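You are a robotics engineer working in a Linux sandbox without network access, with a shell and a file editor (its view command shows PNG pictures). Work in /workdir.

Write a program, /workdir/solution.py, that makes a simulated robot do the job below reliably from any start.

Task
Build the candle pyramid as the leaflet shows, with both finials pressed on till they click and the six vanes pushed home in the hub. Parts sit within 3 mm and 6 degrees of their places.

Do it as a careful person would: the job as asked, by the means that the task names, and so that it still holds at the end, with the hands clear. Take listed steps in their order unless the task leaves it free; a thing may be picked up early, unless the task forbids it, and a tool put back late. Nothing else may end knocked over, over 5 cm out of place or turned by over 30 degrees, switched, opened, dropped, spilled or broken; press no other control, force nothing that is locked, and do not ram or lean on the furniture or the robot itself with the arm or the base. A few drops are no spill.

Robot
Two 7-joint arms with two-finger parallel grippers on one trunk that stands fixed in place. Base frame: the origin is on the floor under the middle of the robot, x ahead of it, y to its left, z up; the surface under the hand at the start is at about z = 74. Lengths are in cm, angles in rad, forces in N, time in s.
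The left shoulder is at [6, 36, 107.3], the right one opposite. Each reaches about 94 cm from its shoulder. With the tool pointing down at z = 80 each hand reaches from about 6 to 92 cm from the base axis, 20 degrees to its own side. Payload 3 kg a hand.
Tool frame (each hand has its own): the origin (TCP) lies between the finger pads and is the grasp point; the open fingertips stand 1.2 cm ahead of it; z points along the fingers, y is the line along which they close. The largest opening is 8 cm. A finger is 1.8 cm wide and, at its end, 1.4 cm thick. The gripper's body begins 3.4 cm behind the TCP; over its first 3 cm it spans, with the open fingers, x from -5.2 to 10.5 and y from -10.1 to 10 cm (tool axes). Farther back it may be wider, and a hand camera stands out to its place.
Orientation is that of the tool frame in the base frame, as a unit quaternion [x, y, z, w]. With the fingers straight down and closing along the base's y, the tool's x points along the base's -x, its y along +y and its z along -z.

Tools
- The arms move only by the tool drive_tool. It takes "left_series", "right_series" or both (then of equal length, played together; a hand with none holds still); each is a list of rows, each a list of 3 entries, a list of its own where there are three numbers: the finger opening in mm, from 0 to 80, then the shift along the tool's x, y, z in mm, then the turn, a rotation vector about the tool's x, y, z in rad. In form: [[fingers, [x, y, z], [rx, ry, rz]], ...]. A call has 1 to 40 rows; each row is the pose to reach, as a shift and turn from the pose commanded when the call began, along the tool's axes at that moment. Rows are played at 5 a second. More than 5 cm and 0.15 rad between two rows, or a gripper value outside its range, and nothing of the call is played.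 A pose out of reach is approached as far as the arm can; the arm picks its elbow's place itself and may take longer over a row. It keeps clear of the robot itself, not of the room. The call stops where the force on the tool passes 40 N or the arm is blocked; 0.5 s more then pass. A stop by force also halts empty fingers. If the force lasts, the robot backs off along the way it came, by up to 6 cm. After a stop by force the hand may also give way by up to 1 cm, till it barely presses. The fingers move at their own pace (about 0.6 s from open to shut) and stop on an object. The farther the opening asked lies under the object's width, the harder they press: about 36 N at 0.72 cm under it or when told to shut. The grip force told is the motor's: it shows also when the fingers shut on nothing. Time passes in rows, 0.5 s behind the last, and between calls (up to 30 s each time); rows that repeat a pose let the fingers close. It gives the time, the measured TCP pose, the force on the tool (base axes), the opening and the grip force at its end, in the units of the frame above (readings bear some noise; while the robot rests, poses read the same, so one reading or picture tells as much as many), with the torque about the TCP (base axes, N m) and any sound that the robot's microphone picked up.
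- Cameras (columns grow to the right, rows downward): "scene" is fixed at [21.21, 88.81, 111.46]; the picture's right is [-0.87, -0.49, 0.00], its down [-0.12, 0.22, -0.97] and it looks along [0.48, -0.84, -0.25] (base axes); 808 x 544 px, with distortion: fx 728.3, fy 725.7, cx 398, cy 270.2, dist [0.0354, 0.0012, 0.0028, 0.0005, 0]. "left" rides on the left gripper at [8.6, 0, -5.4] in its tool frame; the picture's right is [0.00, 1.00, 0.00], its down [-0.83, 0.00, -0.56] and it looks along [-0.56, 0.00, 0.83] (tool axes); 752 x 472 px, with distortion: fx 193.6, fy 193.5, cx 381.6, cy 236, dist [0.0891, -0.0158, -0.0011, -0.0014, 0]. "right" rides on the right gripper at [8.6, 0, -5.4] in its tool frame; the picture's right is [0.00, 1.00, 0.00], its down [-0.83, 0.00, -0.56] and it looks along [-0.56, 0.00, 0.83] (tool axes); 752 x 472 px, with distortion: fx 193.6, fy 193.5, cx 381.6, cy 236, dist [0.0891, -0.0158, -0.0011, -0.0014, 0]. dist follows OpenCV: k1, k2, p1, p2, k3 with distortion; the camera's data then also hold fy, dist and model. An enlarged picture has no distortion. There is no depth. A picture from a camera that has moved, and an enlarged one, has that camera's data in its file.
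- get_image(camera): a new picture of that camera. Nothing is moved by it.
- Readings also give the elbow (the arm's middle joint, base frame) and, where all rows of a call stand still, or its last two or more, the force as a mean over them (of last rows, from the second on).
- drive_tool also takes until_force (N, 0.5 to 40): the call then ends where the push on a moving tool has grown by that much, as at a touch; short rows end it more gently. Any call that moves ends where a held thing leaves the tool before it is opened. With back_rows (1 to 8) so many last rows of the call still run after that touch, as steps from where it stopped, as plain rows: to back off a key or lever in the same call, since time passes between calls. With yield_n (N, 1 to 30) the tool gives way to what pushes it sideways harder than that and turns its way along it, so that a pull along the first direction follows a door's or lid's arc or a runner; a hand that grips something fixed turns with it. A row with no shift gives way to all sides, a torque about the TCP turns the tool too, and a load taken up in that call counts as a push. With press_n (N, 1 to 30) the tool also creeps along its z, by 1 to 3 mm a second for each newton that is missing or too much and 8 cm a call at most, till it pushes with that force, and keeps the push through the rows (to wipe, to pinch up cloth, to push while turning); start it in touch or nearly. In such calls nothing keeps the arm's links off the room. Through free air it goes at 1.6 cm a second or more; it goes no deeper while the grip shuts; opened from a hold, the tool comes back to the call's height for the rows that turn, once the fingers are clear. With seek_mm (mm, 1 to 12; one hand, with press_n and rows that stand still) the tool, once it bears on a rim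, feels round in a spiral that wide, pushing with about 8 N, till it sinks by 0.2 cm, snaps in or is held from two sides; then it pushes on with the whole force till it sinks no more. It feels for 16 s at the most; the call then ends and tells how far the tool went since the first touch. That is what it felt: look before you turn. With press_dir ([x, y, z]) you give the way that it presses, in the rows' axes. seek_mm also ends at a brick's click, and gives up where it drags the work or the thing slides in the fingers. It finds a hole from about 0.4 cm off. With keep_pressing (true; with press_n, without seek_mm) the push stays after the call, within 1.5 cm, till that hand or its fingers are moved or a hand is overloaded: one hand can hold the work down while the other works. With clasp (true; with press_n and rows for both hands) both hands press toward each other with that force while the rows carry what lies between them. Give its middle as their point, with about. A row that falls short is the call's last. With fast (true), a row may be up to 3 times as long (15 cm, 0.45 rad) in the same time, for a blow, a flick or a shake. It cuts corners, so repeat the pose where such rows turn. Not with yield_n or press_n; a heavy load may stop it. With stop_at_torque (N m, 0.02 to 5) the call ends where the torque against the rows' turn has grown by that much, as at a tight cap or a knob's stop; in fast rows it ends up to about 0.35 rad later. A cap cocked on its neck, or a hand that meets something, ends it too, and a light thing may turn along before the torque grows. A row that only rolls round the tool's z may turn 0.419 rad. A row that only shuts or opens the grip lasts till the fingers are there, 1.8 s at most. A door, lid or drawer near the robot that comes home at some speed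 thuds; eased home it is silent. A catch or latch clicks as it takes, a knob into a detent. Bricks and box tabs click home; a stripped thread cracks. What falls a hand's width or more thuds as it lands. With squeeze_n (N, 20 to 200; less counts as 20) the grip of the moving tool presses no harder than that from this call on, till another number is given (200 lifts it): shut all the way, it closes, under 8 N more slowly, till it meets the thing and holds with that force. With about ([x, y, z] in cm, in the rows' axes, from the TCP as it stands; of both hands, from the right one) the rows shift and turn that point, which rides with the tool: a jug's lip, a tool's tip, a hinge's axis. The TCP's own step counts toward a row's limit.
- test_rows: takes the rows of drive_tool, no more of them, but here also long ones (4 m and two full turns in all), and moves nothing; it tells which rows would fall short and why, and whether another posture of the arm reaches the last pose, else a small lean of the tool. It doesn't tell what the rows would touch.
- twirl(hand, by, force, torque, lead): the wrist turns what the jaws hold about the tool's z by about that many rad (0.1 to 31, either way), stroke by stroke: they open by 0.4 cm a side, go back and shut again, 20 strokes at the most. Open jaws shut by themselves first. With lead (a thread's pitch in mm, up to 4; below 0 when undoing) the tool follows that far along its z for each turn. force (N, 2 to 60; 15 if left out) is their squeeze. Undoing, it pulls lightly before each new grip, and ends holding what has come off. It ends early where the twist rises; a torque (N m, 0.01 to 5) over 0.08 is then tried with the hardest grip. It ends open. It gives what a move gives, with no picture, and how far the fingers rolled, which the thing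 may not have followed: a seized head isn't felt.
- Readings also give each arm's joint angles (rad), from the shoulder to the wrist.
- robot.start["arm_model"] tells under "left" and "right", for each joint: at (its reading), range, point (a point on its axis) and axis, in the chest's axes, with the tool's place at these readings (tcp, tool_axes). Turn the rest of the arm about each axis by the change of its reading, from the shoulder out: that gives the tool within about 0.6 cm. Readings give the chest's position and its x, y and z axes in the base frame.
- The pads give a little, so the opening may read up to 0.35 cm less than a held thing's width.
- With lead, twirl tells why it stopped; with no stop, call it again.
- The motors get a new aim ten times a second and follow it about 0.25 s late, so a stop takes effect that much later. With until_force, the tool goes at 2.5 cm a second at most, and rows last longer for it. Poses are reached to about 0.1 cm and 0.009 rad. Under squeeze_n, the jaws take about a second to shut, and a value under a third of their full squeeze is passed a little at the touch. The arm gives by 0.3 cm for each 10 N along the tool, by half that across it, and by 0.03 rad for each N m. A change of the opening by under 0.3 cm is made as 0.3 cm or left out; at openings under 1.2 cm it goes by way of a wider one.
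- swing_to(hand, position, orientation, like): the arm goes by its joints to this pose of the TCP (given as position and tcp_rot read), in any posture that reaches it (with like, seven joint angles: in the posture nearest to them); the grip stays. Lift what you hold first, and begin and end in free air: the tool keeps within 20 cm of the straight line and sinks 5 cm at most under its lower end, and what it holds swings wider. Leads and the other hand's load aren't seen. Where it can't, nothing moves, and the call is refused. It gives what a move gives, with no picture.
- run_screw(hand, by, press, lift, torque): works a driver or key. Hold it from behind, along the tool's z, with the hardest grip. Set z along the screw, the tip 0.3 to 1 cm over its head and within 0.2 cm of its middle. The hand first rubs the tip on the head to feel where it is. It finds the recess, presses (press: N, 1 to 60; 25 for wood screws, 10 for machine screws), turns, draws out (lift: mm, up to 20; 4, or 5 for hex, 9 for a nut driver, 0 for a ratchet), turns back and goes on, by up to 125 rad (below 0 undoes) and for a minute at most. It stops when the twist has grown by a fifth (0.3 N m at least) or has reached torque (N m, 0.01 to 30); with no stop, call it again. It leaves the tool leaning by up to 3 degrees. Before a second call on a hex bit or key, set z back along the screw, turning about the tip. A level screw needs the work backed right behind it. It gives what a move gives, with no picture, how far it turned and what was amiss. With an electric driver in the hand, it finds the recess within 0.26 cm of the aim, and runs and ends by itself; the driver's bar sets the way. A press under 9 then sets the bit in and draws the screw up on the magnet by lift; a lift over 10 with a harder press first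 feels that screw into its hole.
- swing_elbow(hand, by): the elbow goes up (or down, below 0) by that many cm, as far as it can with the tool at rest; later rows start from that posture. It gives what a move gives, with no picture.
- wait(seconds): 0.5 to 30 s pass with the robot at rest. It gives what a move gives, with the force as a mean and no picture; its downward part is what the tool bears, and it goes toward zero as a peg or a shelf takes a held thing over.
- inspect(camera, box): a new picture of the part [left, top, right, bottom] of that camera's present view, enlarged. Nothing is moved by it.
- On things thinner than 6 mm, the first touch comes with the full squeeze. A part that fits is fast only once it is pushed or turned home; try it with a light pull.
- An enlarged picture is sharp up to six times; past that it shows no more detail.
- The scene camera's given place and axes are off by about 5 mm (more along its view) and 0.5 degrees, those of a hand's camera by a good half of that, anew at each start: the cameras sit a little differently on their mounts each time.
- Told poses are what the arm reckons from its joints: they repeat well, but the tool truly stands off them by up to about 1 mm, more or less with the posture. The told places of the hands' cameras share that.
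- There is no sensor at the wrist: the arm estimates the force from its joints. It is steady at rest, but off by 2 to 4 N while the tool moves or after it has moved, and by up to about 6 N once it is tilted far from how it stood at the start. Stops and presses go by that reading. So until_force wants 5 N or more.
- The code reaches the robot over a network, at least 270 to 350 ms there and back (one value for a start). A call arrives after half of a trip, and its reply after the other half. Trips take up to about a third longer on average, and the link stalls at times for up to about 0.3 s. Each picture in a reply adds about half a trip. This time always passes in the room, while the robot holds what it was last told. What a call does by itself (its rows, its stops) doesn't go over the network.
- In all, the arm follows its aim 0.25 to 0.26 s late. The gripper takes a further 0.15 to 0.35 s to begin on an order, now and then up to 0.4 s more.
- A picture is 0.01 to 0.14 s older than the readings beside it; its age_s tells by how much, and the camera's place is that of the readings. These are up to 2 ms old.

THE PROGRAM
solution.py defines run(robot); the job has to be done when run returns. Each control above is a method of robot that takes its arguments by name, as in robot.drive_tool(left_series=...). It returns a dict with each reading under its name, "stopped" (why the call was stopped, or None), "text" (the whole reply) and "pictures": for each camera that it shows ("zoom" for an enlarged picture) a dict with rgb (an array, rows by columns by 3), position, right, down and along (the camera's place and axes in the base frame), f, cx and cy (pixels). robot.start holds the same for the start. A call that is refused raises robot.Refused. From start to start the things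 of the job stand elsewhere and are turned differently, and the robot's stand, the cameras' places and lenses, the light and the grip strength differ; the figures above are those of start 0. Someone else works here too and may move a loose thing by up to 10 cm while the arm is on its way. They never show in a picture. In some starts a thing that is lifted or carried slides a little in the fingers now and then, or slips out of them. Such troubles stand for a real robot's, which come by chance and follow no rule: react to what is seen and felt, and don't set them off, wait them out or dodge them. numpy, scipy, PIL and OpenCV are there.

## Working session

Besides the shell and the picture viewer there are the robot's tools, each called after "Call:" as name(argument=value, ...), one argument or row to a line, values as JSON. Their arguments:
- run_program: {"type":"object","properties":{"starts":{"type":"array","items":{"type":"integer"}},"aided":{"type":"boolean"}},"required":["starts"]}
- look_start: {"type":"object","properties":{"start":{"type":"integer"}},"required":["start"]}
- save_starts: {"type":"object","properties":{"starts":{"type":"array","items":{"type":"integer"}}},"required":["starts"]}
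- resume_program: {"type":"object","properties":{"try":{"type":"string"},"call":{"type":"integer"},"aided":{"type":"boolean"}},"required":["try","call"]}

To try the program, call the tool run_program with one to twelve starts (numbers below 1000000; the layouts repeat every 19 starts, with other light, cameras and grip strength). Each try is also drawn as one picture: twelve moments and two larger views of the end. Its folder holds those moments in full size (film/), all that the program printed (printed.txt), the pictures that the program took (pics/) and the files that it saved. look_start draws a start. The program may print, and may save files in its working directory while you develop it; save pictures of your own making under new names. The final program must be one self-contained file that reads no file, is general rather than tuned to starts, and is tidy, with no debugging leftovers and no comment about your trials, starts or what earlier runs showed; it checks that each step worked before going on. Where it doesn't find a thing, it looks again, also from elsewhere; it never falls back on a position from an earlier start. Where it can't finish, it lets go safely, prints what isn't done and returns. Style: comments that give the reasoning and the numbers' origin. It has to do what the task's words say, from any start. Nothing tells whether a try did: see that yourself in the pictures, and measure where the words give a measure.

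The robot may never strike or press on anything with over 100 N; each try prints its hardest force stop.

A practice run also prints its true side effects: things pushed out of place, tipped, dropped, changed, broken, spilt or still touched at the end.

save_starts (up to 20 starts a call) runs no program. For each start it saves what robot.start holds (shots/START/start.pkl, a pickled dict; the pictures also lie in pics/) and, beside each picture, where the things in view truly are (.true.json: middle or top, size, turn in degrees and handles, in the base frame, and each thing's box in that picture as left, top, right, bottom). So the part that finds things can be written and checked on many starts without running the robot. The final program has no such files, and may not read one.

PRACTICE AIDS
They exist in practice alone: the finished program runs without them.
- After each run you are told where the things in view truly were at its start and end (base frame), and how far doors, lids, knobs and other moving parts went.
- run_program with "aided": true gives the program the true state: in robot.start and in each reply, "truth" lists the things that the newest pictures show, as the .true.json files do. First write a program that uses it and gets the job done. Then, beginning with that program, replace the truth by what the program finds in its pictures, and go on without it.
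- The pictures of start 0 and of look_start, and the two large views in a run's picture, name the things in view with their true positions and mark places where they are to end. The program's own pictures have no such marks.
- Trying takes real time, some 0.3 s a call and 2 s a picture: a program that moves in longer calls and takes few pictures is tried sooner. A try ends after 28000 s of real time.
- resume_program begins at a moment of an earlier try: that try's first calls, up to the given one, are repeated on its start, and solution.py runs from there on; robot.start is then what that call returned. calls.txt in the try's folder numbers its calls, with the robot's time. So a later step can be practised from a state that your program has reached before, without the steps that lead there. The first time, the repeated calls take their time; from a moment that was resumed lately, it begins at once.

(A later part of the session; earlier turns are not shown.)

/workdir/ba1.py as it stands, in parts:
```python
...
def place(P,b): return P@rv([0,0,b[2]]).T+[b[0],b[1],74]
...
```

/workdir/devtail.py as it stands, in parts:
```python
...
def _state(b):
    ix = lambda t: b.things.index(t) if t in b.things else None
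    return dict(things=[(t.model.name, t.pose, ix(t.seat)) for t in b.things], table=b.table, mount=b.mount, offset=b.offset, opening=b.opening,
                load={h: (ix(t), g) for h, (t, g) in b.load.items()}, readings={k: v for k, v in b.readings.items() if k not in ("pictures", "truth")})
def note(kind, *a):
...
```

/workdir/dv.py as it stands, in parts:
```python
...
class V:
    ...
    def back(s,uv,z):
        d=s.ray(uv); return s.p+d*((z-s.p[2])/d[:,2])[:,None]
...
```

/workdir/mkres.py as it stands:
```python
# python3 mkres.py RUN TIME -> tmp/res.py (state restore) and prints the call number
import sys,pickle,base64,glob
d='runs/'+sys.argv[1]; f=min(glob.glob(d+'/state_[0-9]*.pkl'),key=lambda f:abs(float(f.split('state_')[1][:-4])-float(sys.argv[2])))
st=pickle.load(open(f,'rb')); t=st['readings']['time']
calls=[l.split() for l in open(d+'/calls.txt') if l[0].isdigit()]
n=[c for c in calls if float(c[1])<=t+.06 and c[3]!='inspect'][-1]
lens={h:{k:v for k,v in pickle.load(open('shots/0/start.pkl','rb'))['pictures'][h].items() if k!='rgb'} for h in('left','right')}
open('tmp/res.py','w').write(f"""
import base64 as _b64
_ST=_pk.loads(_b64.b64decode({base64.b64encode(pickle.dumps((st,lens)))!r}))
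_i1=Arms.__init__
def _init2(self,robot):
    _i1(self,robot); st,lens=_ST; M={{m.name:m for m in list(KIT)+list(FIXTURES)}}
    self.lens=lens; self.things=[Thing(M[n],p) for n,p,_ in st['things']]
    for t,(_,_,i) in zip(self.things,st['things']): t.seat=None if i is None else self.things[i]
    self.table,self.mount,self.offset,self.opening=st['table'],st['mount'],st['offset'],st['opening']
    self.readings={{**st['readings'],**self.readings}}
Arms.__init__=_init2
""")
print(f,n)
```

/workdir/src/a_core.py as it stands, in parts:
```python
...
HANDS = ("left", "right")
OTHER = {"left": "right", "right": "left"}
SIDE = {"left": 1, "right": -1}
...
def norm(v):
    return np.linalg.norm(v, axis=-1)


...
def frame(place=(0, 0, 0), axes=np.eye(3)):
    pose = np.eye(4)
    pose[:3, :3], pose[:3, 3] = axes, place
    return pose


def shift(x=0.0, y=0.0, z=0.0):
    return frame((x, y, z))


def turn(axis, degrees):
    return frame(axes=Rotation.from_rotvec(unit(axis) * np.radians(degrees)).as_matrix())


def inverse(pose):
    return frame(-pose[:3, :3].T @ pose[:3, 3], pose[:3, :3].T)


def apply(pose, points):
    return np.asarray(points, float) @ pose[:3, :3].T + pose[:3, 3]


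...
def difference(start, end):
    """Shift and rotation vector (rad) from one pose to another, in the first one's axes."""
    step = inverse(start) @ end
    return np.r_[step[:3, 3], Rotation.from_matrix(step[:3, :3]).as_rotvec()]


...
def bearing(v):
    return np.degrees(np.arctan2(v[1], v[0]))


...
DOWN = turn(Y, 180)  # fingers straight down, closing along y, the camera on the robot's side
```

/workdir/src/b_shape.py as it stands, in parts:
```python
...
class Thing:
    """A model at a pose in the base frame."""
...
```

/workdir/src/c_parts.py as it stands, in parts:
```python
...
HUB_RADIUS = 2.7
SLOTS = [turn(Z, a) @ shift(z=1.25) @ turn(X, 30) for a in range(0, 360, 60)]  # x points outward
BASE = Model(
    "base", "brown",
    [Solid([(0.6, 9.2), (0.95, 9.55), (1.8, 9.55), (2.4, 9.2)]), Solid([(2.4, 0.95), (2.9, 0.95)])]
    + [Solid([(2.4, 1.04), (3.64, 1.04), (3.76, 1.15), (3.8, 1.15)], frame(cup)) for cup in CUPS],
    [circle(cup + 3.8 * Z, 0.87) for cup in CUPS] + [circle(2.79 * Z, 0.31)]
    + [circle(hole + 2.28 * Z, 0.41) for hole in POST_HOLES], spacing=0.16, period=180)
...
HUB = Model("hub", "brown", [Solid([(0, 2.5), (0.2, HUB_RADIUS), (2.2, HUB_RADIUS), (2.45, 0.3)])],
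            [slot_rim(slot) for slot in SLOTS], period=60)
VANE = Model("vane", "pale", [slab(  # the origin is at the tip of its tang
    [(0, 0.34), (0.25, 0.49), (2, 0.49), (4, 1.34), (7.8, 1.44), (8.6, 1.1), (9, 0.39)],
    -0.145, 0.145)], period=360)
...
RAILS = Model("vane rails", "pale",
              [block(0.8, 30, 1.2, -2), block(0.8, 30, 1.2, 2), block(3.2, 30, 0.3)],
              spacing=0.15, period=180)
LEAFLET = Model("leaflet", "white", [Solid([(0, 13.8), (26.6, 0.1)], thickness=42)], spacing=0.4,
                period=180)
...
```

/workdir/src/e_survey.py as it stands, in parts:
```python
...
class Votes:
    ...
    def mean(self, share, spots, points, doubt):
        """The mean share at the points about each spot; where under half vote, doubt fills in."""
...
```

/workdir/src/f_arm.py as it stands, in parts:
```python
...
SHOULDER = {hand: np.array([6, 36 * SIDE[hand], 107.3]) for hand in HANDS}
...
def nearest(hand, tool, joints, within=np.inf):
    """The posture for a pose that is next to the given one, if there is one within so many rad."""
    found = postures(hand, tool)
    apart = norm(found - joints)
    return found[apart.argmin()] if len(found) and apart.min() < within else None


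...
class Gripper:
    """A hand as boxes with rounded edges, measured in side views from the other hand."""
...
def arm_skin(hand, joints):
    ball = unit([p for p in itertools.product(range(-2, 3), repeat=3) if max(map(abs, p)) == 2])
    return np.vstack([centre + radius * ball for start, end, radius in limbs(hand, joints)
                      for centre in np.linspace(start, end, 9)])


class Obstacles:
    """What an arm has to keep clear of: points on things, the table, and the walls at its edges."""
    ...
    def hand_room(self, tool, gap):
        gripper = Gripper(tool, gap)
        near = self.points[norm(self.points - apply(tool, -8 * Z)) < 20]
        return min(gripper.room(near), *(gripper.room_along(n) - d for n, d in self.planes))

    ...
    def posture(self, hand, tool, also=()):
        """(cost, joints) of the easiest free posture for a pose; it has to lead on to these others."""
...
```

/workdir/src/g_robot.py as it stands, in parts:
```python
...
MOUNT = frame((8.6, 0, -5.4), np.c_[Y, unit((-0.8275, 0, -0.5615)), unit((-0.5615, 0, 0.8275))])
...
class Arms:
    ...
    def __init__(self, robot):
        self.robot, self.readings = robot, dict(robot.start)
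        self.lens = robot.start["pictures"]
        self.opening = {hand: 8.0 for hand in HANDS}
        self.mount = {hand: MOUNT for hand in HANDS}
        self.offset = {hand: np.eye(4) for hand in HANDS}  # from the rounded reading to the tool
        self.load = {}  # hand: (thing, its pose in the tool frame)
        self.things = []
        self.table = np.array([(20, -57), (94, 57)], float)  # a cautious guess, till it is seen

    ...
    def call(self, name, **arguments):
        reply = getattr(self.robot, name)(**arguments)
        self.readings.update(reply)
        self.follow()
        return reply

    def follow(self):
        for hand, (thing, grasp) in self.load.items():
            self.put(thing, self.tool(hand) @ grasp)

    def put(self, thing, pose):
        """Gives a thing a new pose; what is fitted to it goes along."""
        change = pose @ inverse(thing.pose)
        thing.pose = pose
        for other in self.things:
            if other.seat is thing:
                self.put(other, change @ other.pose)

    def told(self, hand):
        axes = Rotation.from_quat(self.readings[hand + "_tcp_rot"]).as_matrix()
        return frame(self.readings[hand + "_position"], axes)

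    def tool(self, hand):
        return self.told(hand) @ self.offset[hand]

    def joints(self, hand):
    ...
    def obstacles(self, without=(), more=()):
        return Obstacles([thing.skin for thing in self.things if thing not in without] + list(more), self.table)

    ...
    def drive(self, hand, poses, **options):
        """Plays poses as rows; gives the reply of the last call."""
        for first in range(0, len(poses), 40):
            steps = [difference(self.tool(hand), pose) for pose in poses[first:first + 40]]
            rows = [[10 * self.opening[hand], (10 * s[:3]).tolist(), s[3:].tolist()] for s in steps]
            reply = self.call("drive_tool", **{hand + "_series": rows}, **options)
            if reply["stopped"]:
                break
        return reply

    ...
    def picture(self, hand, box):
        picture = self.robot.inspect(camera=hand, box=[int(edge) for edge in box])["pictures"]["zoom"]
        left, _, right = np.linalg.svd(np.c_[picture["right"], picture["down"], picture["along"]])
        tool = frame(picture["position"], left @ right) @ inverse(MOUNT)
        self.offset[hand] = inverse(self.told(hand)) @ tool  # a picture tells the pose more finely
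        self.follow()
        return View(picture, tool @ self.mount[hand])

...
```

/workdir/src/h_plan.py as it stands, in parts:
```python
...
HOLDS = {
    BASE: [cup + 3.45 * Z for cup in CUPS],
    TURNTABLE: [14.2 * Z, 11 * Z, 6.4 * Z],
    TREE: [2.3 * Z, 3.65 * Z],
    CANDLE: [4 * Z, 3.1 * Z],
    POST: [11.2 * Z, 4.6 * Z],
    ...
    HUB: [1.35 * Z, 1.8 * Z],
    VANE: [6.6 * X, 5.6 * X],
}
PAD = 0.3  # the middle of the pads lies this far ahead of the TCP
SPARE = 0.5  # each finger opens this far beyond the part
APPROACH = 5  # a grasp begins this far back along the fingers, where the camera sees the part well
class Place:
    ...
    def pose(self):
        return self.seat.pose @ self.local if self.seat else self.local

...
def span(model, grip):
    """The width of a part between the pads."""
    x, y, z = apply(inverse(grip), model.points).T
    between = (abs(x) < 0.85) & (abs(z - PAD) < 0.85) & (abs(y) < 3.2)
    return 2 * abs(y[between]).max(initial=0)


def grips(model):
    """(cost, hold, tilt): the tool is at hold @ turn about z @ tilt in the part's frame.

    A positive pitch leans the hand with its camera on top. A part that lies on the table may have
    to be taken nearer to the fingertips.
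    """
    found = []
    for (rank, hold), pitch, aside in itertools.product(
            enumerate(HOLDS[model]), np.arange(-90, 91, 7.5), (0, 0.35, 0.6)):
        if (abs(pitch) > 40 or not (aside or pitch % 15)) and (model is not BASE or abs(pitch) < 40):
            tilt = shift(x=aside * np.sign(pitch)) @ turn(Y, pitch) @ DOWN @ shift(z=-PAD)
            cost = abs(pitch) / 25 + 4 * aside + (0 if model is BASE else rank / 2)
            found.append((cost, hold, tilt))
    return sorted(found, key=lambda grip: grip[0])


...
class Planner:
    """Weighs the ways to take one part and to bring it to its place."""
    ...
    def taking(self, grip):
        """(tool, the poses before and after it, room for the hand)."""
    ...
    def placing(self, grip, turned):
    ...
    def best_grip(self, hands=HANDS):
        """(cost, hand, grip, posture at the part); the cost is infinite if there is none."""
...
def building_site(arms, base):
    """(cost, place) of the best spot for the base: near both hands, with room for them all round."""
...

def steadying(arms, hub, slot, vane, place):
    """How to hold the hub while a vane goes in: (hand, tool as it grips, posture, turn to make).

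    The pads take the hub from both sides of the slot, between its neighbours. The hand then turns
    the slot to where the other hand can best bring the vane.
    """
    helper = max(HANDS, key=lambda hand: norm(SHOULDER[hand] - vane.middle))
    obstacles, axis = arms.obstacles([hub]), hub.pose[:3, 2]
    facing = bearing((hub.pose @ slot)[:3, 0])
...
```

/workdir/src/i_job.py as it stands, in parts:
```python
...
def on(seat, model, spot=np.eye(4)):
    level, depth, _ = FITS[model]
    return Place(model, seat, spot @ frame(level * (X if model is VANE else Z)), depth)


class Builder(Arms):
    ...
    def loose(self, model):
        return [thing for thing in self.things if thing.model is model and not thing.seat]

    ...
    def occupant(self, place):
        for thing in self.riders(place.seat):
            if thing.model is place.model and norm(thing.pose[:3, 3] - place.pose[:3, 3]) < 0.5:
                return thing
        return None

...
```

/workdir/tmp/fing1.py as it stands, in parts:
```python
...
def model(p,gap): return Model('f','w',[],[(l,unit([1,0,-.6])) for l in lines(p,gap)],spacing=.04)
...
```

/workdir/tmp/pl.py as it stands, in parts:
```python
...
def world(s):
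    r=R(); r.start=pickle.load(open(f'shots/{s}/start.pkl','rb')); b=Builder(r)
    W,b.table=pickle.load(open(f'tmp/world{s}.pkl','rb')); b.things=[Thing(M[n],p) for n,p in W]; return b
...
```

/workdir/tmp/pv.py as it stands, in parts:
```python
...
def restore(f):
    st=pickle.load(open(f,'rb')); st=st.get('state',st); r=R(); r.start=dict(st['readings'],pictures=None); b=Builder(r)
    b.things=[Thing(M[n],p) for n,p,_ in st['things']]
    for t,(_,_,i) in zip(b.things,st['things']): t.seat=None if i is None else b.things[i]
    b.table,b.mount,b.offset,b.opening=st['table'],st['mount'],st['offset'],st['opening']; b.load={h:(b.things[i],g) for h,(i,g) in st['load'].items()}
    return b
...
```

Call:
resume_program(
  try="010_start3",
  call=369,
)

```text
start 3: the program ran to its end; ended at 696 s after 86 calls; force stops 1, the hardest at 40 N; side effects: none; picture: runs/011_start3/film.png
truly, at the start (base frame, cm): candle pyramid base middle [51.7, -0.5, 75.9], turned -133.0 degrees; pyramid turntable middle [73.4, 8.0, 82.3], turned 54.0 degrees; little green tree middle [48.9, 37.9, 76.8], turned -50.0 degrees; little green tree middle [84.4, 12.5, 76.8], turned -140.0 degrees; little green tree middle [81.1, 38.1, 76.8], turned -103.0 degrees; red candle middle [56.4, 33.0, 77.7], turned -90.0 degrees; red candle middle [56.4, 28.0, 77.7], turned -90.0 degrees; red candle middle [56.4, 23.0, 77.7], turned -90.0 degrees; red candle middle [56.4, 18.0, 77.7], turned -90.0 degrees; pale pyramid post middle [73.5, 30.0, 82.5], turned -90.0 degrees; pale pyramid post middle [73.5, 35.0, 82.5], turned -90.0 degrees; pyramid crossbar middle [72.7, -29.5, 74.7], turned 169.0 degrees; fan hub middle [77.9, -17.7, 75.2], turned -70.0 degrees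; fan vane middle [58.3, -18.0, 75.4], turned 0.0 degrees; fan vane middle [58.3, -23.0, 75.4], turned 0.0 degrees; fan vane middle [58.3, -28.0, 75.4], turned 0.0 degrees
truly, at the end (base frame, cm): candle pyramid base middle [51.7, -0.5, 75.9], turned -133.0 degrees; pyramid turntable middle [51.7, -0.5, 83.6], turned -13.0 degrees; little green tree middle [50.9, -3.7, 80.2], turned 167.0 degrees; little green tree middle [54.9, 0.5, 80.2], turned 120.0 degrees; little green tree middle [49.3, 1.8, 80.2], turned 12.0 degrees; red candle middle [50.8, 6.9, 79.3], turned 53.0 degrees; red candle middle [59.1, -0.8, 79.3], turned 39.0 degrees; red candle middle [44.3, -0.1, 79.3], turned -90.0 degrees; red candle middle [52.6, -7.8, 79.3], turned -53.0 degrees; pale pyramid post middle [56.5, 4.7, 82.2], turned -3.0 degrees; pale pyramid post middle [46.9, -5.6, 82.2], turned 97.0 degrees; pyramid crossbar middle [51.7, -0.5, 87.6], turned -133.0 degrees; fan hub middle [51.7, -0.4, 91.8], turned -14.0 degrees; fan vane middle [58.3, -18.0, 75.4], turned 0.0 degrees; fan vane middle [58.3, -23.0, 75.4], turned 0.0 degrees; fan vane middle [58.3, -28.0, 75.4], turned 0.0 degrees
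Not done: no way for two hands to fit the next vane
```

```bash
cd /workdir; cut -c1-220 runs/011_start3/dev.txt; ls runs/011_start3
```

```text
565 plan finial [71.3 -5.1 75. ] 6.5 right [-0.   0.   1.7] pitch -0
580 look #1 finial 0.97 [ 0.08 -0.03 -0.02] [-0.   0.1  0. ]
585 gap 1.65 1.75 26.10
587 load #2 finial 0.99 [-0.03 -0.01  0.04] [-0.1  0.7 -0. ]
591 seat #3 post 0.96 [ 0.01 -0.01  0.01] [ 0.1  0.2 -0. ]
591 load #4 finial 0.97 [ 0. -0. -0.] [ 0.2 -0.1 -0. ]
591 miss [ 0.04  0.   -1.44] [0.3 0.3 0.1]
593 settle [ 0.05  0.07 -0.05] [-0.1 -0.2 -0.1]
594 settle [-0.04 -0.08 -0.  ] [-0.1 -0.2 -0.1]
595 settle [ 0.01  0.07 -0.03] [-0.1 -0.3  0.3]
596 settle [ 0.   -0.03  0.01] [ 0.1  0.3 -0.1]
596 seat #5 post 0.89 [0.   0.   0.01] [-0. -0.  0.]
596 load #6 finial 0.97 [ 0. -0. -0.] [-0.1 -0.   0. ]
596 miss [-0.05 -0.09 -0.11] [-0.3  0.4  0.1]
597 settle [ 0.02 -0.02  0.05] [-0.1  0.3 -0.1]
598 settle [-0.    0.09  0.02] [ 0.1 -0.1 -0.1]
599 settle [-0.06 -0.06 -0.07] [ 0.  -0.2  0.3]
600 settle [ 0.04 -0.    0.03] [ 0.1 -0.1 -0.1]
600 seat #7 post 1.00 [ 0.   -0.    0.01] [ 0. -0. -0.]
600 load #8 finial 0.96 [ 0.  0. -0.] [-0.  -0.1  0. ]
600 miss [ 0.02  0.   -0.01] [-0.  -0.1  0.1]
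602 settle [-0.04 -0.   -0.  ] [-0.3  0.2 -0.2]
603 settle [-0.01  0.01  0.01] [ 0.  -0.1  0.4]
604 settle [0.08 0.04 0.02] [ 0.  -0.1 -0.1]
605 settle [-0.02 -0.    0.03] [ 0.  -0.1 -0.1]
607 down 0.14 None [ 1.  2. -0.] [0. 2. 4.]
610 push -0.43 None [0. 1. 0.] [ 0.  0. 27.] heard: snap
612 FORCE drive_tool drive<push<insert<bring None [0. 1. 0.] [-0.  1. 17.]
612 relax -0.41 None [0. 1. 0.] [-0.  1. 17.]
616 look #9 finial 0.73 [0.23 0.17 0.05] [0.1 0.  0. ]
616 look #10 finial 0.99 [-0.06 -0.15  0.47] [-0.3  0.5  0. ]
616 rest [ 0.07 -0.03  0.05] [-0.   0.  -0.1]
616 plan finial [78.6 -6.6 75. ] 6.6 right [-0.   0.   1.7] pitch -0
625 look #11 finial 0.97 [ 0.08  0.02 -0.03] [ 0.  0. -0.]
630 gap 1.68 1.75 26.00
632 load #12 finial 1.00 [-0.07  0.08  0.04] [0.  0.4 0. ]
638 seat #13 post 0.92 [ 0.02 -0.02 -0.01] [-0.1  0.1  0. ]
638 load #14 finial 0.97 [ 0. -0. -0.] [ 0.2  0.3 -0. ]
638 miss [-0.04  0.01 -1.5 ] [0.  0.1 0. ]
639 settle [0.01 0.09 0.02] [-0.1  0.1 -0.2]
640 settle [-0.04 -0.03  0.04] [-0.1  0.1  0.3]
641 settle [ 0.02 -0.01 -0.01] [-0.  -0.  -0.2]
642 settle [0.01 0.02 0.  ] [-0.  -0.  -0.2]
642 seat #15 post 0.87 [-0.    0.02 -0.02] [ 0. -0. -0.]
642 load #16 finial 0.98 [-0.02  0.    0.02] [-0.   0.7  0. ]
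642 miss [-0.04 -0.   -0.01] [-0.5 -0.4  0.1]
644 settle [0.   0.05 0.02] [-0.1 -0.1  0.4]
645 settle [ 0.08 -0.06 -0.  ] [-0.2 -0.1 -0.1]
646 settle [-0.09  0.03  0.  ] [ 0.4  0.1 -0.1]
647 settle [ 0.03  0.05 -0.02] [-0.2 -0.1 -0.1]
649 down 0.16 None [-1. -0.  0.] [1. 2. 5.]
652 push -0.35 None [-1. -0.  0.] [-1.  2. 26.] heard: snap
654 relax -0.36 None [-1. -0.  0.] [ 1.  3. 12.]
657 look #17 finial 0.72 [0.28 0.26 0.05] [0.2 0.  0. ]
657 look #18 finial 0.99 [-0.06 -0.09  0.47] [-0.1  0.5 -0. ]
657 rest [ 0.02 -0.01  0.11] [ 0.1  0.  -0.1]
657 plan hub [ 77.9 -17.7  75.2] 5.0 right [-0.   -0.    1.65] pitch -0
666 look #19 hub 0.96 [0.05 0.04 0.02] [0.  0.1 0.4]
671 gap 5.45 5.40 26.00
672 load #20 hub 0.79 [-0.05 -0.05 -0.04] [-0.2 -0.2 -0.1]
677 seat #21 turntable 0.95 [ 0.06 -0.02 -0.01] [ 0.1 -0.5  1. ]
677 load #22 hub 0.79 [ 0.   -0.   -0.03] [ 0.2 -0.5  0.1]
677 miss [-0.14  0.12 -1.74] [-0.6  0.2  1.5]
679 settle [ 0.04 -0.09  0.01] [-0.  -0.2  0.3]
680 settle [0.01 0.03 0.02] [-0.3  0.3 -0.2]
681 settle [0.02 0.07 0.02] [ 0.1 -0.1  0.1]
682 settle [ 0.01 -0.1  -0.04] [-0.  -0.2  0.3]
682 seat #23 turntable 0.95 [-0.    0.04  0.01] [-0.  0.  0.]
682 load #24 hub 0.82 [-0.    0.    0.01] [ 0.  0. -0.]
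682 miss [ 0.09 -0.05  0.04] [-0.  -0.2 -0.3]
683 settle [-0.    0.03 -0.02] [ 0.5  0.3 -0.2]
684 settle [-0.03  0.01  0.03] [-0.2  0.3 -0.3]
685 settle [ 0.02 -0.    0.04] [-0.2 -0.3  0.3]
686 settle [-0.01  0.04 -0.08] [ 0.2 -0.1  0.1]
689 down 0.10 None [-0.  0. -0.] [-0.  1.  2.]
691 push 0.09 None [-0.  0. -0.] [-0.  1.  8.]
692 relax 0.09 None [-0.  0. -0.] [-1.  1.  5.]
696 look #25 hub 0.96 [ 0.01 -0.03 -0.07] [-0.1  0.1 -1.9]
696 rest [0.02 0.01 0.02] [-0.   0.1 -2.1]
696 end 812.78 200.24
calls.txt
dev.txt
film
film.png
o001.jpg
o001.pkl
o002.jpg
o002.pkl
o003.jpg
o003.pkl
o004.jpg
o004.pkl
o005.jpg
o005.pkl
o006.jpg
o006.pkl
o007.jpg
o007.pkl
o008.jpg
o008.pkl
o009.jpg
o009.pkl
o010.jpg
o010.pkl
o011.jpg
o011.pkl
o012.jpg
o012.pkl
o013.jpg
o013.pkl
o014.jpg
o014.pkl
o015.jpg
o015.pkl
o016.jpg
o016.pkl
o017.jpg
o017.pkl
o018.jpg
o018.pkl
o019.jpg
o019.pkl
o020.jpg
o020.pkl
o021.jpg
o021.pkl
o022.jpg
o022.pkl
o023.jpg
o023.pkl
o024.jpg
o024.pkl
o025.jpg
o025.pkl
pics
printed.txt
solution.py
state_564.6.pkl
state_616.3.pkl
state_657.2.pkl
state_end.pkl
```

View /workdir/runs/011_start3/film.png

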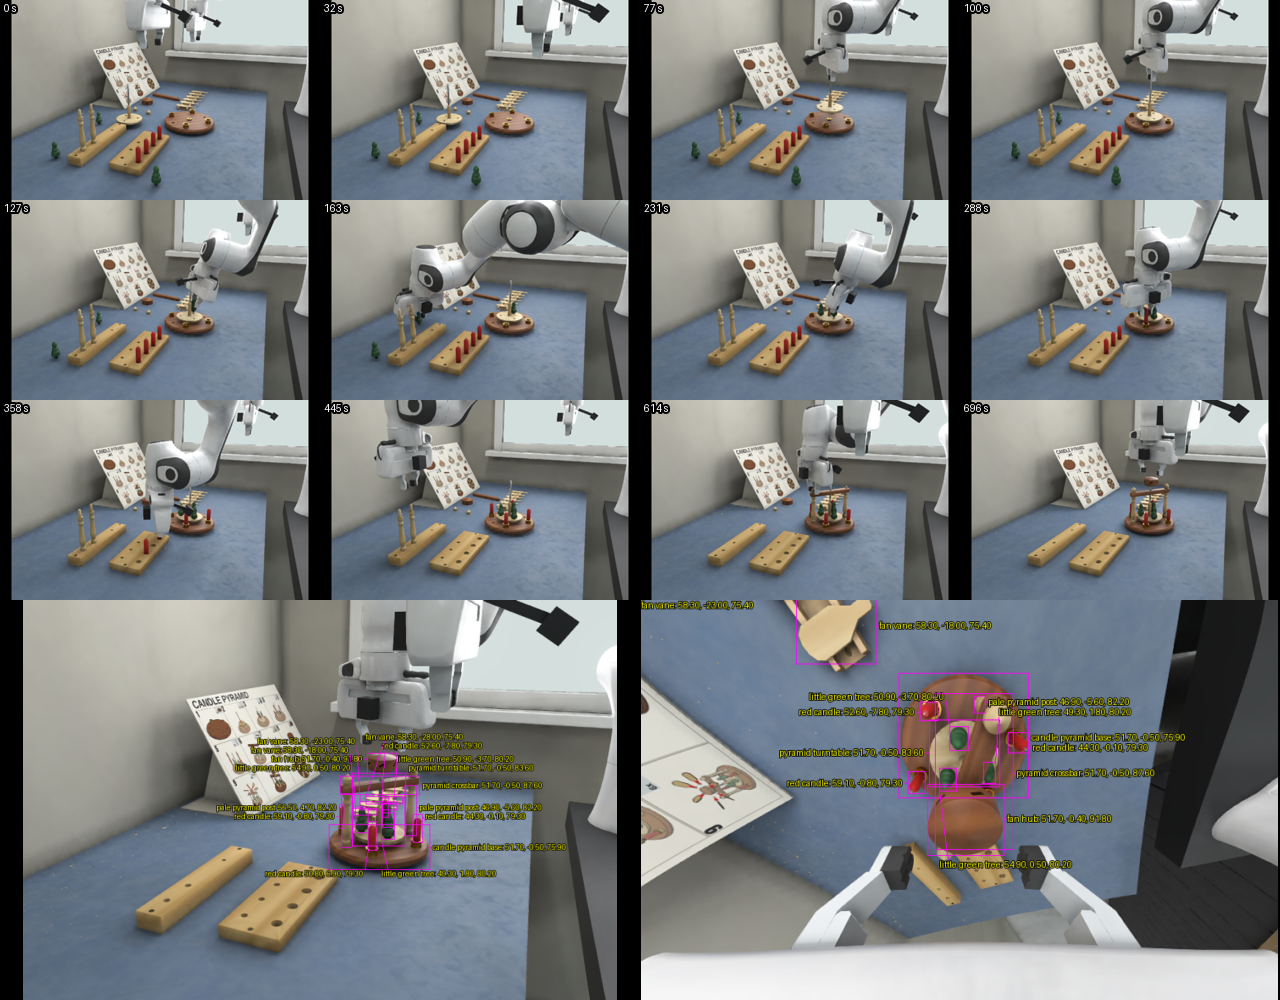

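```bash
cd /workdir; export OMP_NUM_THREADS=1; cat > tmp/q1.py <<'E'
from pv import *
import glob
O=[]
for f in sorted(glob.glob('runs/01[01]_start3/o*.pkl')):
    st=pickle.load(open(f,'rb'))['state']
    for h in HANDS: O.append(tuple(difference(np.eye(4),st['offset'][h]).round(5)))
O=np.array(list(set(O))); print(len(O),O.mean(0).round(4),O.std(0).round(4))
for s in range(19):
    try: b=world(s)
    except Exception: continue
    g=lambda m:[t for t in b.things if t.model is m]
    print(s,'base',g(BASE)[0].pose[:2,3].round(),'site',building_site(b,g(BASE)[0]),'rails',g(RAILS)[0].pose[:2,3].round(1),'leaf',g(LEAFLET)[0].pose[:2,3].round(),'vanes',[tuple(np.r_[v.pose[:2,3],bearing(v.pose[:3,0])].round().astype(int).tolist()) for v in sorted(g(VANE),key=lambda v:v.pose[1,3])[::5]],'table',b.table.ravel())
E
PYTHONPATH=tmp python3 tmp/q1.py
```

```text
Traceback (most recent call last):
  File "/workdir/tmp/q1.py", line 1, in <module>
    from pv import *
  File "/workdir/tmp/pv.py", line 1, in <module>
    from pl import *
  File "/workdir/tmp/pl.py", line 2, in <module>
    from dev import *
  File "/workdir/dev.py", line 4, in <module>
    exec(compile(open(_f).read(),_f,'exec'))
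    ~~~~^^^^^^^^^^^^^^^^^^^^^^^^^^^^^^^^^^^^
  File "/workdir/src/a_core.py", line 10, in <module>
    import cv2
ModuleNotFoundError: No module named 'cv2'
```

```bash
cd /workdir; export OMP_NUM_THREADS=1; echo $PYTHONPATH; python3 tmp/q1.py
```

```text
85 [ 0.002  0.003 -0.022 -0.    -0.001  0.   ] [0.053 0.046 0.046 0.001 0.001 0.001]
0 base [73. -1.] site [46.  7.] rails [ 64.1 -31.3] leaf [102. -27.] vanes [(59, -43, 3), (59, -17, -6)] table [ 29.5 -62.  108.5  59. ]
1 base [79.  6.] site [52. -1.] rails [ 69.2 -25.5] leaf [108. -29.] vanes [(64, -38, 1), (64, -13, 0)] table [ 34.5 -57.  113.   63.5]
2 base [57.  1.] site None rails [ 54.2 -30.5] leaf [ 90. -18.] vanes [(49, -43, 0), (49, -18, 1)] table [ 20.  -62.5  99.   59. ]
3 base [52. -0.] site None rails [ 59.2 -31.5] leaf [ 98. -27.] vanes [(54, -43, 0), (54, -18, 0)] table [ 25. -62. 104.  59.]
4 base [81.  4.] site [ 50. -10.] rails [ 69.1 -31.5] leaf [107. -30.] vanes [(64, -43, 0), (64, -18, 0)] table [ 34.5 -62.  113.5  59. ]
5 base [80. 18.] site [56.  0.] rails [ 54.2 -26.3] leaf [ 92. -21.] vanes [(49, -38, 0), (49, -13, 0)] table [ 20. -57.  99.  64.]
6 base [45.  2.] site None rails [ 59.2 -26.2] leaf [ 98. -20.] vanes [(54, -39, -3), (54, -13, 1)] table [ 25. -57. 104.  64.]
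7 base [71. -3.] site [51. -9.] rails [ 69.  -34.9] leaf [107. -32.] vanes [(64, -48, 0), (64, -23, 4)] table [ 34.5 -67.  113.   54. ]
8 base [47.  4.] site None rails [ 59.1 -26.1] leaf [ 97. -21.] vanes [(54, -38, 0), (54, -12, -4)] table [ 24.5 -56.5 103.5  64. ]
9 base [70.  2.] site [62.  1.] rails [ 59.2 -26.2] leaf [ 97. -23.] vanes [(54, -39, -3), (54, -13, -1)] table [ 25.  -57.  103.5  63.5]
10 base [65.  5.] site None rails [ 59.2 -23.5] leaf [ 97. -25.] vanes [(54, -39, 2), (54, -13, 6)] table [ 24.5 -57.  104.   64. ]
12 base [65. -5.] site [48. -5.] rails [ 59.1 -38.3] leaf [ 98. -32.] vanes [(54, -48, 0), (54, -23, 0)] table [ 24.5 -67.  103.5  54. ]
13 base [51.  0.] site None rails [ 54.2 -31.4] leaf [ 93. -28.] vanes [(49, -43, 0), (49, -18, 0)] table [ 20.  -62.   98.5  59. ]
14 base [69.  9.] site [ 45. -10.] rails [ 64.  -26.4] leaf [102. -21.] vanes [(59, -38, 0), (59, -13, 1)] table [ 29.5 -57.  108.5  63.5]
15 base [37.  1.] site [44.  3.] rails [ 54.2 -26.2] leaf [ 91. -22.] vanes [(49, -38, 0), (49, -13, 0)] table [ 20.  -57.   98.5  64. ]
16 base [46.  4.] site None rails [ 54.1 -26.2] leaf [ 90. -17.] vanes [(49, -38, -1), (49, -13, 0)] table [ 20.  -57.   98.5  63.5]
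17 base [59.  1.] site [48.  3.] rails [ 59.1 -26.2] leaf [ 96. -27.] vanes [(54, -39, -1), (54, -13, 0)] table [ 24.5 -57.  103.5  64. ]
18 base [59.  5.] site None rails [ 54.3 -25.8] leaf [ 91. -21.] vanes [(49, -38, 0), (49, -13, 0)] table [ 20.  -57.5  99.   63.5]
```

```bash
cd /workdir; export OMP_NUM_THREADS=1; cat > tmp/q2.py <<'E'
from pv import *
b=restore('runs/011_start3/state_end.pkl')
hub=[t for t in b.things if t.model is HUB][0]; slot=SLOTS[0]
for s in SLOTS[1:]:
    v=Thing(VANE,on(hub,VANE,s).pose); v.seat=hub; b.things.append(v)
ob=b.obstacles([hub]); place=on(hub,VANE,slot)
H={}
for spun in (0,180):
  for pitch in (-30,-25,-20,-15,0,15,30,45):
    for h in (2.0,2.3):
      tool=hub.pose@turn(Z,spun)@shift(z=h)@turn(Y,pitch)@DOWN@shift(z=-PAD)
      r=[ob.hand_room(tool@shift(z=-z),g) for z,g in ((0,5.4),(0,6.4),(1,6.4))]
      cam=apply(inverse(hub.pose)@tool,MOUNT[:3,3]); back=apply(inverse(hub.pose)@tool,-20*Z)
      if back[0]<0.1: print('helper',spun,pitch,h,np.round(r,2),'cam',cam.round(1)); H[spun,pitch,h]=tool
vane=b.loose(VANE)[3]; ev=b.obstacles()
for spun in (0,180):
  for pitch in (-30,-25,-20,-15,15,30,45,52):
    for hold in (6.6,7.1):
      grip=frame(hold*X)@turn(Z,spun)@turn(Y,pitch)@DOWN@shift(z=-PAD)
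      if apply(grip,-20*Z)[0]<hold: continue
      w=span(VANE,grip)
      r0=ev.hand_room(vane.pose@grip,w+1); tool=place.pose@grip
      out=[]
      for k in ((0,-20,2.0),(0,-25,2.0),(0,-15,2.0),(180,30,2.0)):
          o=Obstacles([Gripper(H[k],5.4).skin],b.table); out.append(o.hand_room(tool,w+1))
      print('vane',spun,pitch,hold,'w %.2f pick %.2f things %.2f'%(w,r0,ob.hand_room(tool,w+1)),np.round(out,2),'cam',apply(inverse(hub.pose)@tool,MOUNT[:3,3]).round(1))
E
python3 tmp/q2.py
```

```text
helper 0 -30 2.0 [-0.19 -0.13  0.13] cam [-10.3   0.    2.6]
helper 0 -30 2.3 [-0.01 -0.01  0.28] cam [-10.3   0.    2.9]
helper 0 -25 2.0 [-0.16 -0.15  0.16] cam [-10.2   0.    3.5]
helper 0 -25 2.3 [-0.05 -0.05  0.3 ] cam [-10.2   0.    3.8]
helper 0 -20 2.0 [-0.18 -0.17  0.18] cam [-10.    0.    4.4]
helper 0 -20 2.3 [-0.09 -0.07  0.33] cam [-10.    0.    4.7]
helper 0 -15 2.0 [-0.2  -0.12  0.19] cam [-9.8  0.   5.3]
helper 0 -15 2.3 [-0.12 -0.05  0.37] cam [-9.8  0.   5.6]
helper 0 0 2.0 [-0.04  0.02  0.32] cam [-8.6  0.   7.7]
helper 0 0 2.3 [-0.04  0.02  0.52] cam [-8.6  0.   8. ]
helper 180 0 2.0 [-0.04  0.02  0.32] cam [ 8.6 -0.   7.7]
helper 180 0 2.3 [-0.04  0.02  0.52] cam [ 8.6 -0.   8. ]
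helper 180 15 2.0 [-0.2  -0.12  0.19] cam [ 6.8 -0.   9.7]
helper 180 15 2.3 [-0.12 -0.05  0.37] cam [ 6.8  0.  10. ]
helper 180 30 2.0 [-0.19 -0.13  0.13] cam [ 4.6  0.  11.2]
helper 180 30 2.3 [-0.01 -0.01  0.28] cam [ 4.6  0.  11.5]
helper 180 45 2.0 [-0.72 -0.72 -0.3 ] cam [ 2.1  0.  12.1]
helper 180 45 2.3 [-0.5  -0.5  -0.01] cam [ 2.1  0.  12.4]
vane 0 15 6.6 w 2.86 pick -0.54 things 0.43 [-2.11 -1.97 -1.99 -1.55] cam [ 0.5 -3.9  7.9]
vane 0 15 7.1 w 2.88 pick -0.83 things 0.87 [-2.01 -1.65 -2.08 -1.09] cam [ 1.  -3.9  7.9]
vane 0 30 6.6 w 2.87 pick -0.50 things 0.64 [-0.24  0.41 -0.86  1.05] cam [ 2.8 -4.6  9.2]
vane 0 30 7.1 w 2.88 pick -0.83 things 0.84 [ 0.24  0.9  -0.39  1.41] cam [ 3.3 -4.6  9.2]
vane 0 45 6.6 w 2.88 pick -0.51 things 0.50 [2.3  2.66 1.94 1.42] cam [ 5.3 -5.1 10. ]
vane 0 45 7.1 w 2.88 pick -0.83 things 0.70 [2.62 2.99 2.23 1.52] cam [ 5.8 -5.1 10. ]
vane 0 52 6.6 w 2.88 pick -0.52 things 0.48 [3.3  3.69 2.88 1.82] cam [ 6.5 -5.1 10.2]
vane 0 52 7.1 w 2.88 pick -0.83 things 0.63 [3.66 4.05 3.23 2.02] cam [ 7.  -5.1 10.2]
vane 180 -30 6.6 w 2.87 pick -0.50 things 0.64 [1.29 1.84 0.79 1.42] cam [17.6 -0.3  1.8]
vane 180 -30 7.1 w 2.88 pick -0.83 things 0.84 [1.79 2.33 1.29 1.85] cam [18.1 -0.3  1.8]
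vane 180 -25 6.6 w 2.87 pick -0.51 things 0.69 [0.78 1.36 0.24 0.79] cam [17.6 -0.8  2.6]
vane 180 -25 7.1 w 2.88 pick -0.83 things 0.87 [1.27 1.84 0.74 1.24] cam [18.1 -0.8  2.6]
vane 180 -20 6.6 w 2.87 pick -0.52 things 0.73 [ 0.38  0.97 -0.19  0.1 ] cam [17.4 -1.2  3.3]
vane 180 -20 7.1 w 2.88 pick -0.83 things 0.88 [0.85 1.43 0.28 0.57] cam [17.9 -1.2  3.3]
vane 180 -15 6.6 w 2.86 pick -0.54 things 0.43 [-0.02  0.55 -0.52 -0.62] cam [17.1 -1.6  4.1]
vane 180 -15 7.1 w 2.88 pick -0.83 things 0.87 [ 0.44  1.02 -0.12 -0.13] cam [17.6 -1.6  4.1]
```

```bash
cd /workdir; export OMP_NUM_THREADS=1; python3 - <<'E'
import re
p='src/g_robot.py'; s=open(p).read()
s=s.replace('''        self.offset = {hand: np.eye(4) for hand in HANDS}  # from the rounded reading to the tool
''','''        self.reckoned = {hand: self.told(hand) for hand in HANDS}
''')
s=s.replace('''        self.readings.update(reply)
        self.follow()
        return reply
''','''        self.readings.update(reply)
        for hand in HANDS:
            # A reading scatters by 0.05 cm and 0.2 degrees, more than a short move errs by. So the
            # pose is reckoned from the last picture and the moves since, unless the reading says no.
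            if norm(difference(self.reckoned[hand], self.told(hand)) * (1, 1, 1, 15, 15, 15)) > 0.24:
                self.reckoned[hand] = self.told(hand)
        self.follow()
        return reply
''')
s=s.replace('''        return self.told(hand) @ self.offset[hand]
''','''        return self.reckoned[hand]

    def force(self, hand):
        return np.array(self.readings[hand + "_ft_force"])
''')
s=s.replace('''            reply = self.call("drive_tool", **{hand + "_series": rows}, **options)
            if reply["stopped"]:
                break
''','''            self.reckoned[hand] = poses[first:first + 40][-1]
            reply = self.call("drive_tool", **{hand + "_series": rows}, **options)
            if reply["stopped"] or "press_n" in options:
                self.reckoned[hand] = self.told(hand)
                self.follow()
                break
''')
s=re.sub(r'    def settle\(self.*?\n\n','',s,flags=re.S,count=1)
s=s.replace('''        self.offset[hand] = inverse(self.told(hand)) @ tool  # a picture tells the pose more finely
''','''        note("drift", difference(self.reckoned[hand], tool))
        self.reckoned[hand] = tool
''')
open(p,'w').write(s)

p='src/h_plan.py'; s=open(p).read()
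s=s.replace("VANE: [6.6 * X, 5.6 * X],","VANE: [5.5 * X],  # between the rails that it lies on")
s=s.replace('''    found = []
    for (rank, hold), pitch, aside in itertools.product(
            enumerate(HOLDS[model]), np.arange(-90, 91, 7.5), (0, 0.35, 0.6)):
''','''    if model is VANE:  # the hand has to lean away from the one that holds the hub
        return [(cost, HOLDS[VANE][0], turn(Y, pitch) @ DOWN @ shift(z=-PAD))
                for cost, pitch in ((0, -30), (1, -25), (3, 45))]
    found = []
    for (rank, hold), pitch, aside in itertools.product(
            enumerate(HOLDS[model]), np.arange(-90, 91, 7.5), (0, 0.35, 0.6)):
''')
i=s.index('def steadying')
s=s[:i]+'''def hub_grip(slot):
    """The pads take the hub from both sides of a slot, between its neighbours, and lean away from it."""
    return turn(Z, bearing(slot[:3, 0])) @ shift(z=2.3) @ turn(Y, -25) @ DOWN @ shift(z=-PAD)


def steadying(arms, hub, places, vane):
    """(cost, hand, place, turn): which hand holds the hub, and how it turns which slot to the other."""
    helper = max(HANDS, key=lambda hand: norm(SHOULDER[hand] - vane.middle))
    obstacles, before, best = arms.obstacles([hub]), hub.pose, (np.inf, None, None, None)
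    for way in (-90, -70, -110, -50, -130, -30, -150):
        turns = [(way * SIDE[helper] - bearing(place.pose[:3, 0]) + 180) % 360 - 180 for place in places]
        by, place = min(zip(turns, places), key=lambda pair: abs(pair[0]))
        tools = [before @ turn(Z, by * share) @ hub_grip(place.local) for share in (0, 0.5, 1)]
        cost, middle = obstacles.posture(helper, tools[1], [tools[0], tools[2]])
        if cost + 2 < best[0]:
            arms.put(hub, before @ turn(Z, by))
            bulk = [Gripper(tools[2], 2 * HUB_RADIUS).skin, arm_skin(helper, nearest(helper, tools[2], middle))]
            c2 = Planner(arms, vane, place, bulk).best_grip([OTHER[helper]])
            note("way", way, by, cost, c2[0], c2[2] is not None and c2[2][2, 0])
            cost += c2[0]
            arms.put(hub, before)
            if cost < best[0]:
                best = cost, helper, place, by
    return best
'''
open(p,'w').write(s)
E
cat > tmp/q3.py <<'E'
from pv import *
dev.note=lambda *a:print('   ',*[round(float(x),1) if not isinstance(x,str) else x for x in a])
b=restore('runs/011_start3/state_end.pkl'); hub=[t for t in b.things if t.model is HUB][0]
for k in range(6):
    t0=time.time(); vane=max(b.loose(VANE),key=lambda v:v.pose[1,3]); empty=[p for p in [on(hub,VANE,s) for s in SLOTS] if not b.occupant(p)]
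    if k==2: dev.note=lambda *a:None
    cost,h,place,by=steadying(b,hub,empty,vane); print(k,round(time.time()-t0,1),vane.middle,cost,h,by)
    if h is None: b.things.remove(vane); continue
    b.put(hub,hub.pose@turn(Z,by)); vane.pose=place.pose; vane.seat=hub
E
sed -i "s/b.table,b.mount,b.offset,b.opening=st\['table'\],st\['mount'\],st\['offset'\],st\['opening'\]/b.table,b.mount,b.opening=st['table'],st['mount'],st['opening']/" tmp/pv.py
sed -i "s/self.table,self.mount,self.offset,self.opening=st\['table'\],st\['mount'\],st\['offset'\],st\['opening'\]/self.table,self.mount,self.opening=st['table'],st['mount'],st['opening']/; s/state_\[0-9\]\*.pkl/state_*.pkl/; s/key=lambda f:abs(float(f.split('state_')\[1\]\[:-4\])-float(sys.argv\[2\]))/key=lambda f:abs(pickle.load(open(f,'rb'))['readings']['time']-float(sys.argv[2]))/" mkres.py
sed -i 's/mount=b.mount, offset=b.offset,/mount=b.mount, reckoned=b.reckoned,/' devtail.py
python3 tmp/q3.py
```

```text
    way -90.0 -14.7 0.9 inf 0.0
    way -70.0 5.3 0.9 inf 0.0
    way -110.0 25.3 1.1 inf 0.0
    way -50.0 25.3 0.9 inf 0.0
    way -130.0 5.3 1.1 inf 0.0
    way -30.0 -14.7 0.9 inf 0.0
    way -150.0 -14.7 1.2 inf 0.0
0 0.8 [ 58.312 -17.985  75.326] inf None None
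    way -90.0 -14.7 0.9 inf 0.0
    way -70.0 5.3 0.9 inf 0.0
    way -110.0 25.3 1.1 inf 0.0
    way -50.0 25.3 0.9 inf 0.0
    way -130.0 5.3 1.1 inf 0.0
    way -30.0 -14.7 0.9 inf 0.0
    way -150.0 -14.7 1.2 inf 0.0
1 0.6 [ 58.31  -22.971  75.312] inf None None
2 0.6 [ 58.312 -27.974  75.296] inf None None
3 0.6 [ 58.307 -32.978  75.309] inf None None
4 0.6 [ 58.544 -37.961  75.298] inf None None
5 0.5 [ 58.317 -42.973  75.33 ] inf None None
```

```bash
cd /workdir; export OMP_NUM_THREADS=1; cat > tmp/q4.py <<'E'
from pv import *
b=restore('runs/011_start3/state_end.pkl'); hub=[t for t in b.things if t.model is HUB][0]
place=min([on(hub,VANE,s) for s in SLOTS],key=lambda p:abs(bearing(p.pose[:3,0])+90)); print(bearing(place.pose[:3,0]))
ht=hub.pose@hub_grip(place.local); q=b.obstacles([hub]).posture('left',ht)[1]; print(q)
bulk=[Gripper(ht,5.4).skin,arm_skin('left',q)]
for vane in sorted(b.loose(VANE),key=lambda v:-v.pose[1,3])[:6:2]:
  P=Planner(b,vane,place,bulk)
  for c,hold,tilt in grips(VANE):
    for spun in (0,180):
        grip=frame(hold)@turn(Z,spun)@tilt
        if apply(grip,-20*Z)[0]<5: continue
        tool,onw,room=P.taking(grip); t2,onw2,room2=P.placing(grip,np.eye(4))
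        rs=[(t.model.name,round(Gripper(tool,3.88).room(t.skin),2)) for t in b.things]; 
        print(c,spun,'take %.2f'%room,[r for r in rs if r[1]<0.2],P.others.posture('right',tool,onw)[0],'place %.2f'%room2,P.others.posture('right',t2,onw2)[0])
E
python3 tmp/q4.py
```

```text
-75.33738657447047
[ 0.011  0.259  0.653  2.312  0.403  0.305 -1.061]
0 180 take -0.19 [('vane', np.float64(0.0)), ('vane rails', np.float64(-0.19))] 2.179162087078997 place 0.91 1.4748851796541542
1 180 take -0.14 [('vane', np.float64(0.06)), ('vane rails', np.float64(-0.14))] 2.006527805714025 place 0.55 1.5488534625678378
3 0 take -0.28 [('vane', np.float64(-0.21)), ('vane rails', np.float64(-0.28))] 3.092669259446367 place 1.94 1.8840403136941477
0 180 take -0.22 [('vane', np.float64(0.08)), ('vane', np.float64(-0.04)), ('vane rails', np.float64(-0.22))] 1.9408978218814448 place 0.91 1.4748851796541542
1 180 take -0.18 [('vane', np.float64(0.09)), ('vane', np.float64(0.05)), ('vane rails', np.float64(-0.18))] 1.78015789456326 place 0.55 1.5488534625678378
3 0 take -0.30 [('vane', np.float64(-0.15)), ('vane', np.float64(-0.24)), ('vane rails', np.float64(-0.3))] 2.7543036997492285 place 1.94 1.8840403136941477
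0 180 take -0.08 [('vane', np.float64(-0.07)), ('vane', np.float64(-0.02)), ('vane rails', np.float64(-0.03))] 1.8837718833183403 place 0.91 1.4748851796541542
1 180 take -0.04 [('vane', np.float64(-0.07)), ('vane', np.float64(0.06)), ('vane rails', np.float64(-0.03))] 1.7238122548945276 place 0.55 1.5488534625678378
3 0 take -0.25 [('vane', np.float64(-0.25)), ('vane', np.float64(-0.24)), ('vane rails', np.float64(-0.11))] 2.6887404654373475 place 1.94 1.8840403136941477
```

```bash
cd /workdir; export OMP_NUM_THREADS=1; sed -i 's/VANE: \[5.5 \* X\],  # between the rails that it lies on/VANE: [5.55 * X + 0.4 * Z],  # between the rails that it lies on, and clear of their floor/; s/^SPARE = 0.5 /SPARE = 0.35 /' src/h_plan.py; python3 tmp/q3.py
```

```text
    way -90.0 -14.7 0.9 5.3 -0.5
    way -70.0 5.3 0.9 5.1 -0.5
    way -110.0 25.3 1.1 inf 0.0
    way -50.0 25.3 0.9 5.0 -0.5
    way -130.0 5.3 1.1 6.9 -0.5
    way -30.0 -14.7 0.9 5.2 -0.5
    way -150.0 -14.7 1.2 5.6 -0.5
0 1.3 [ 58.312 -17.985  75.326] 5.887544312171739 left 25.337386574470486
    way -90.0 20.0 1.0 5.1 -0.5
    way -70.0 40.0 1.0 5.0 -0.5
    way -110.0 -0.0 1.0 inf 0.0
    way -50.0 60.0 1.0 4.9 -0.5
    way -130.0 -20.0 1.1 6.8 -0.5
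    way -30.0 -40.0 1.0 5.1 -0.5
    way -150.0 20.0 1.3 5.4 -0.5
1 1.4 [ 58.31  -22.971  75.312] 5.868283886611293 left 59.99999019691023
2 1.2 [ 58.312 -27.974  75.296] 5.865615437354837 left 59.99999999999716
3 1.2 [ 58.307 -32.978  75.309] 5.776606244462581 left 60.0
4 1.1 [ 58.544 -37.961  75.298] 5.840749488971533 left 60.0
5 1.0 [ 58.317 -42.973  75.33 ] 5.554685617352259 left 60.0
```

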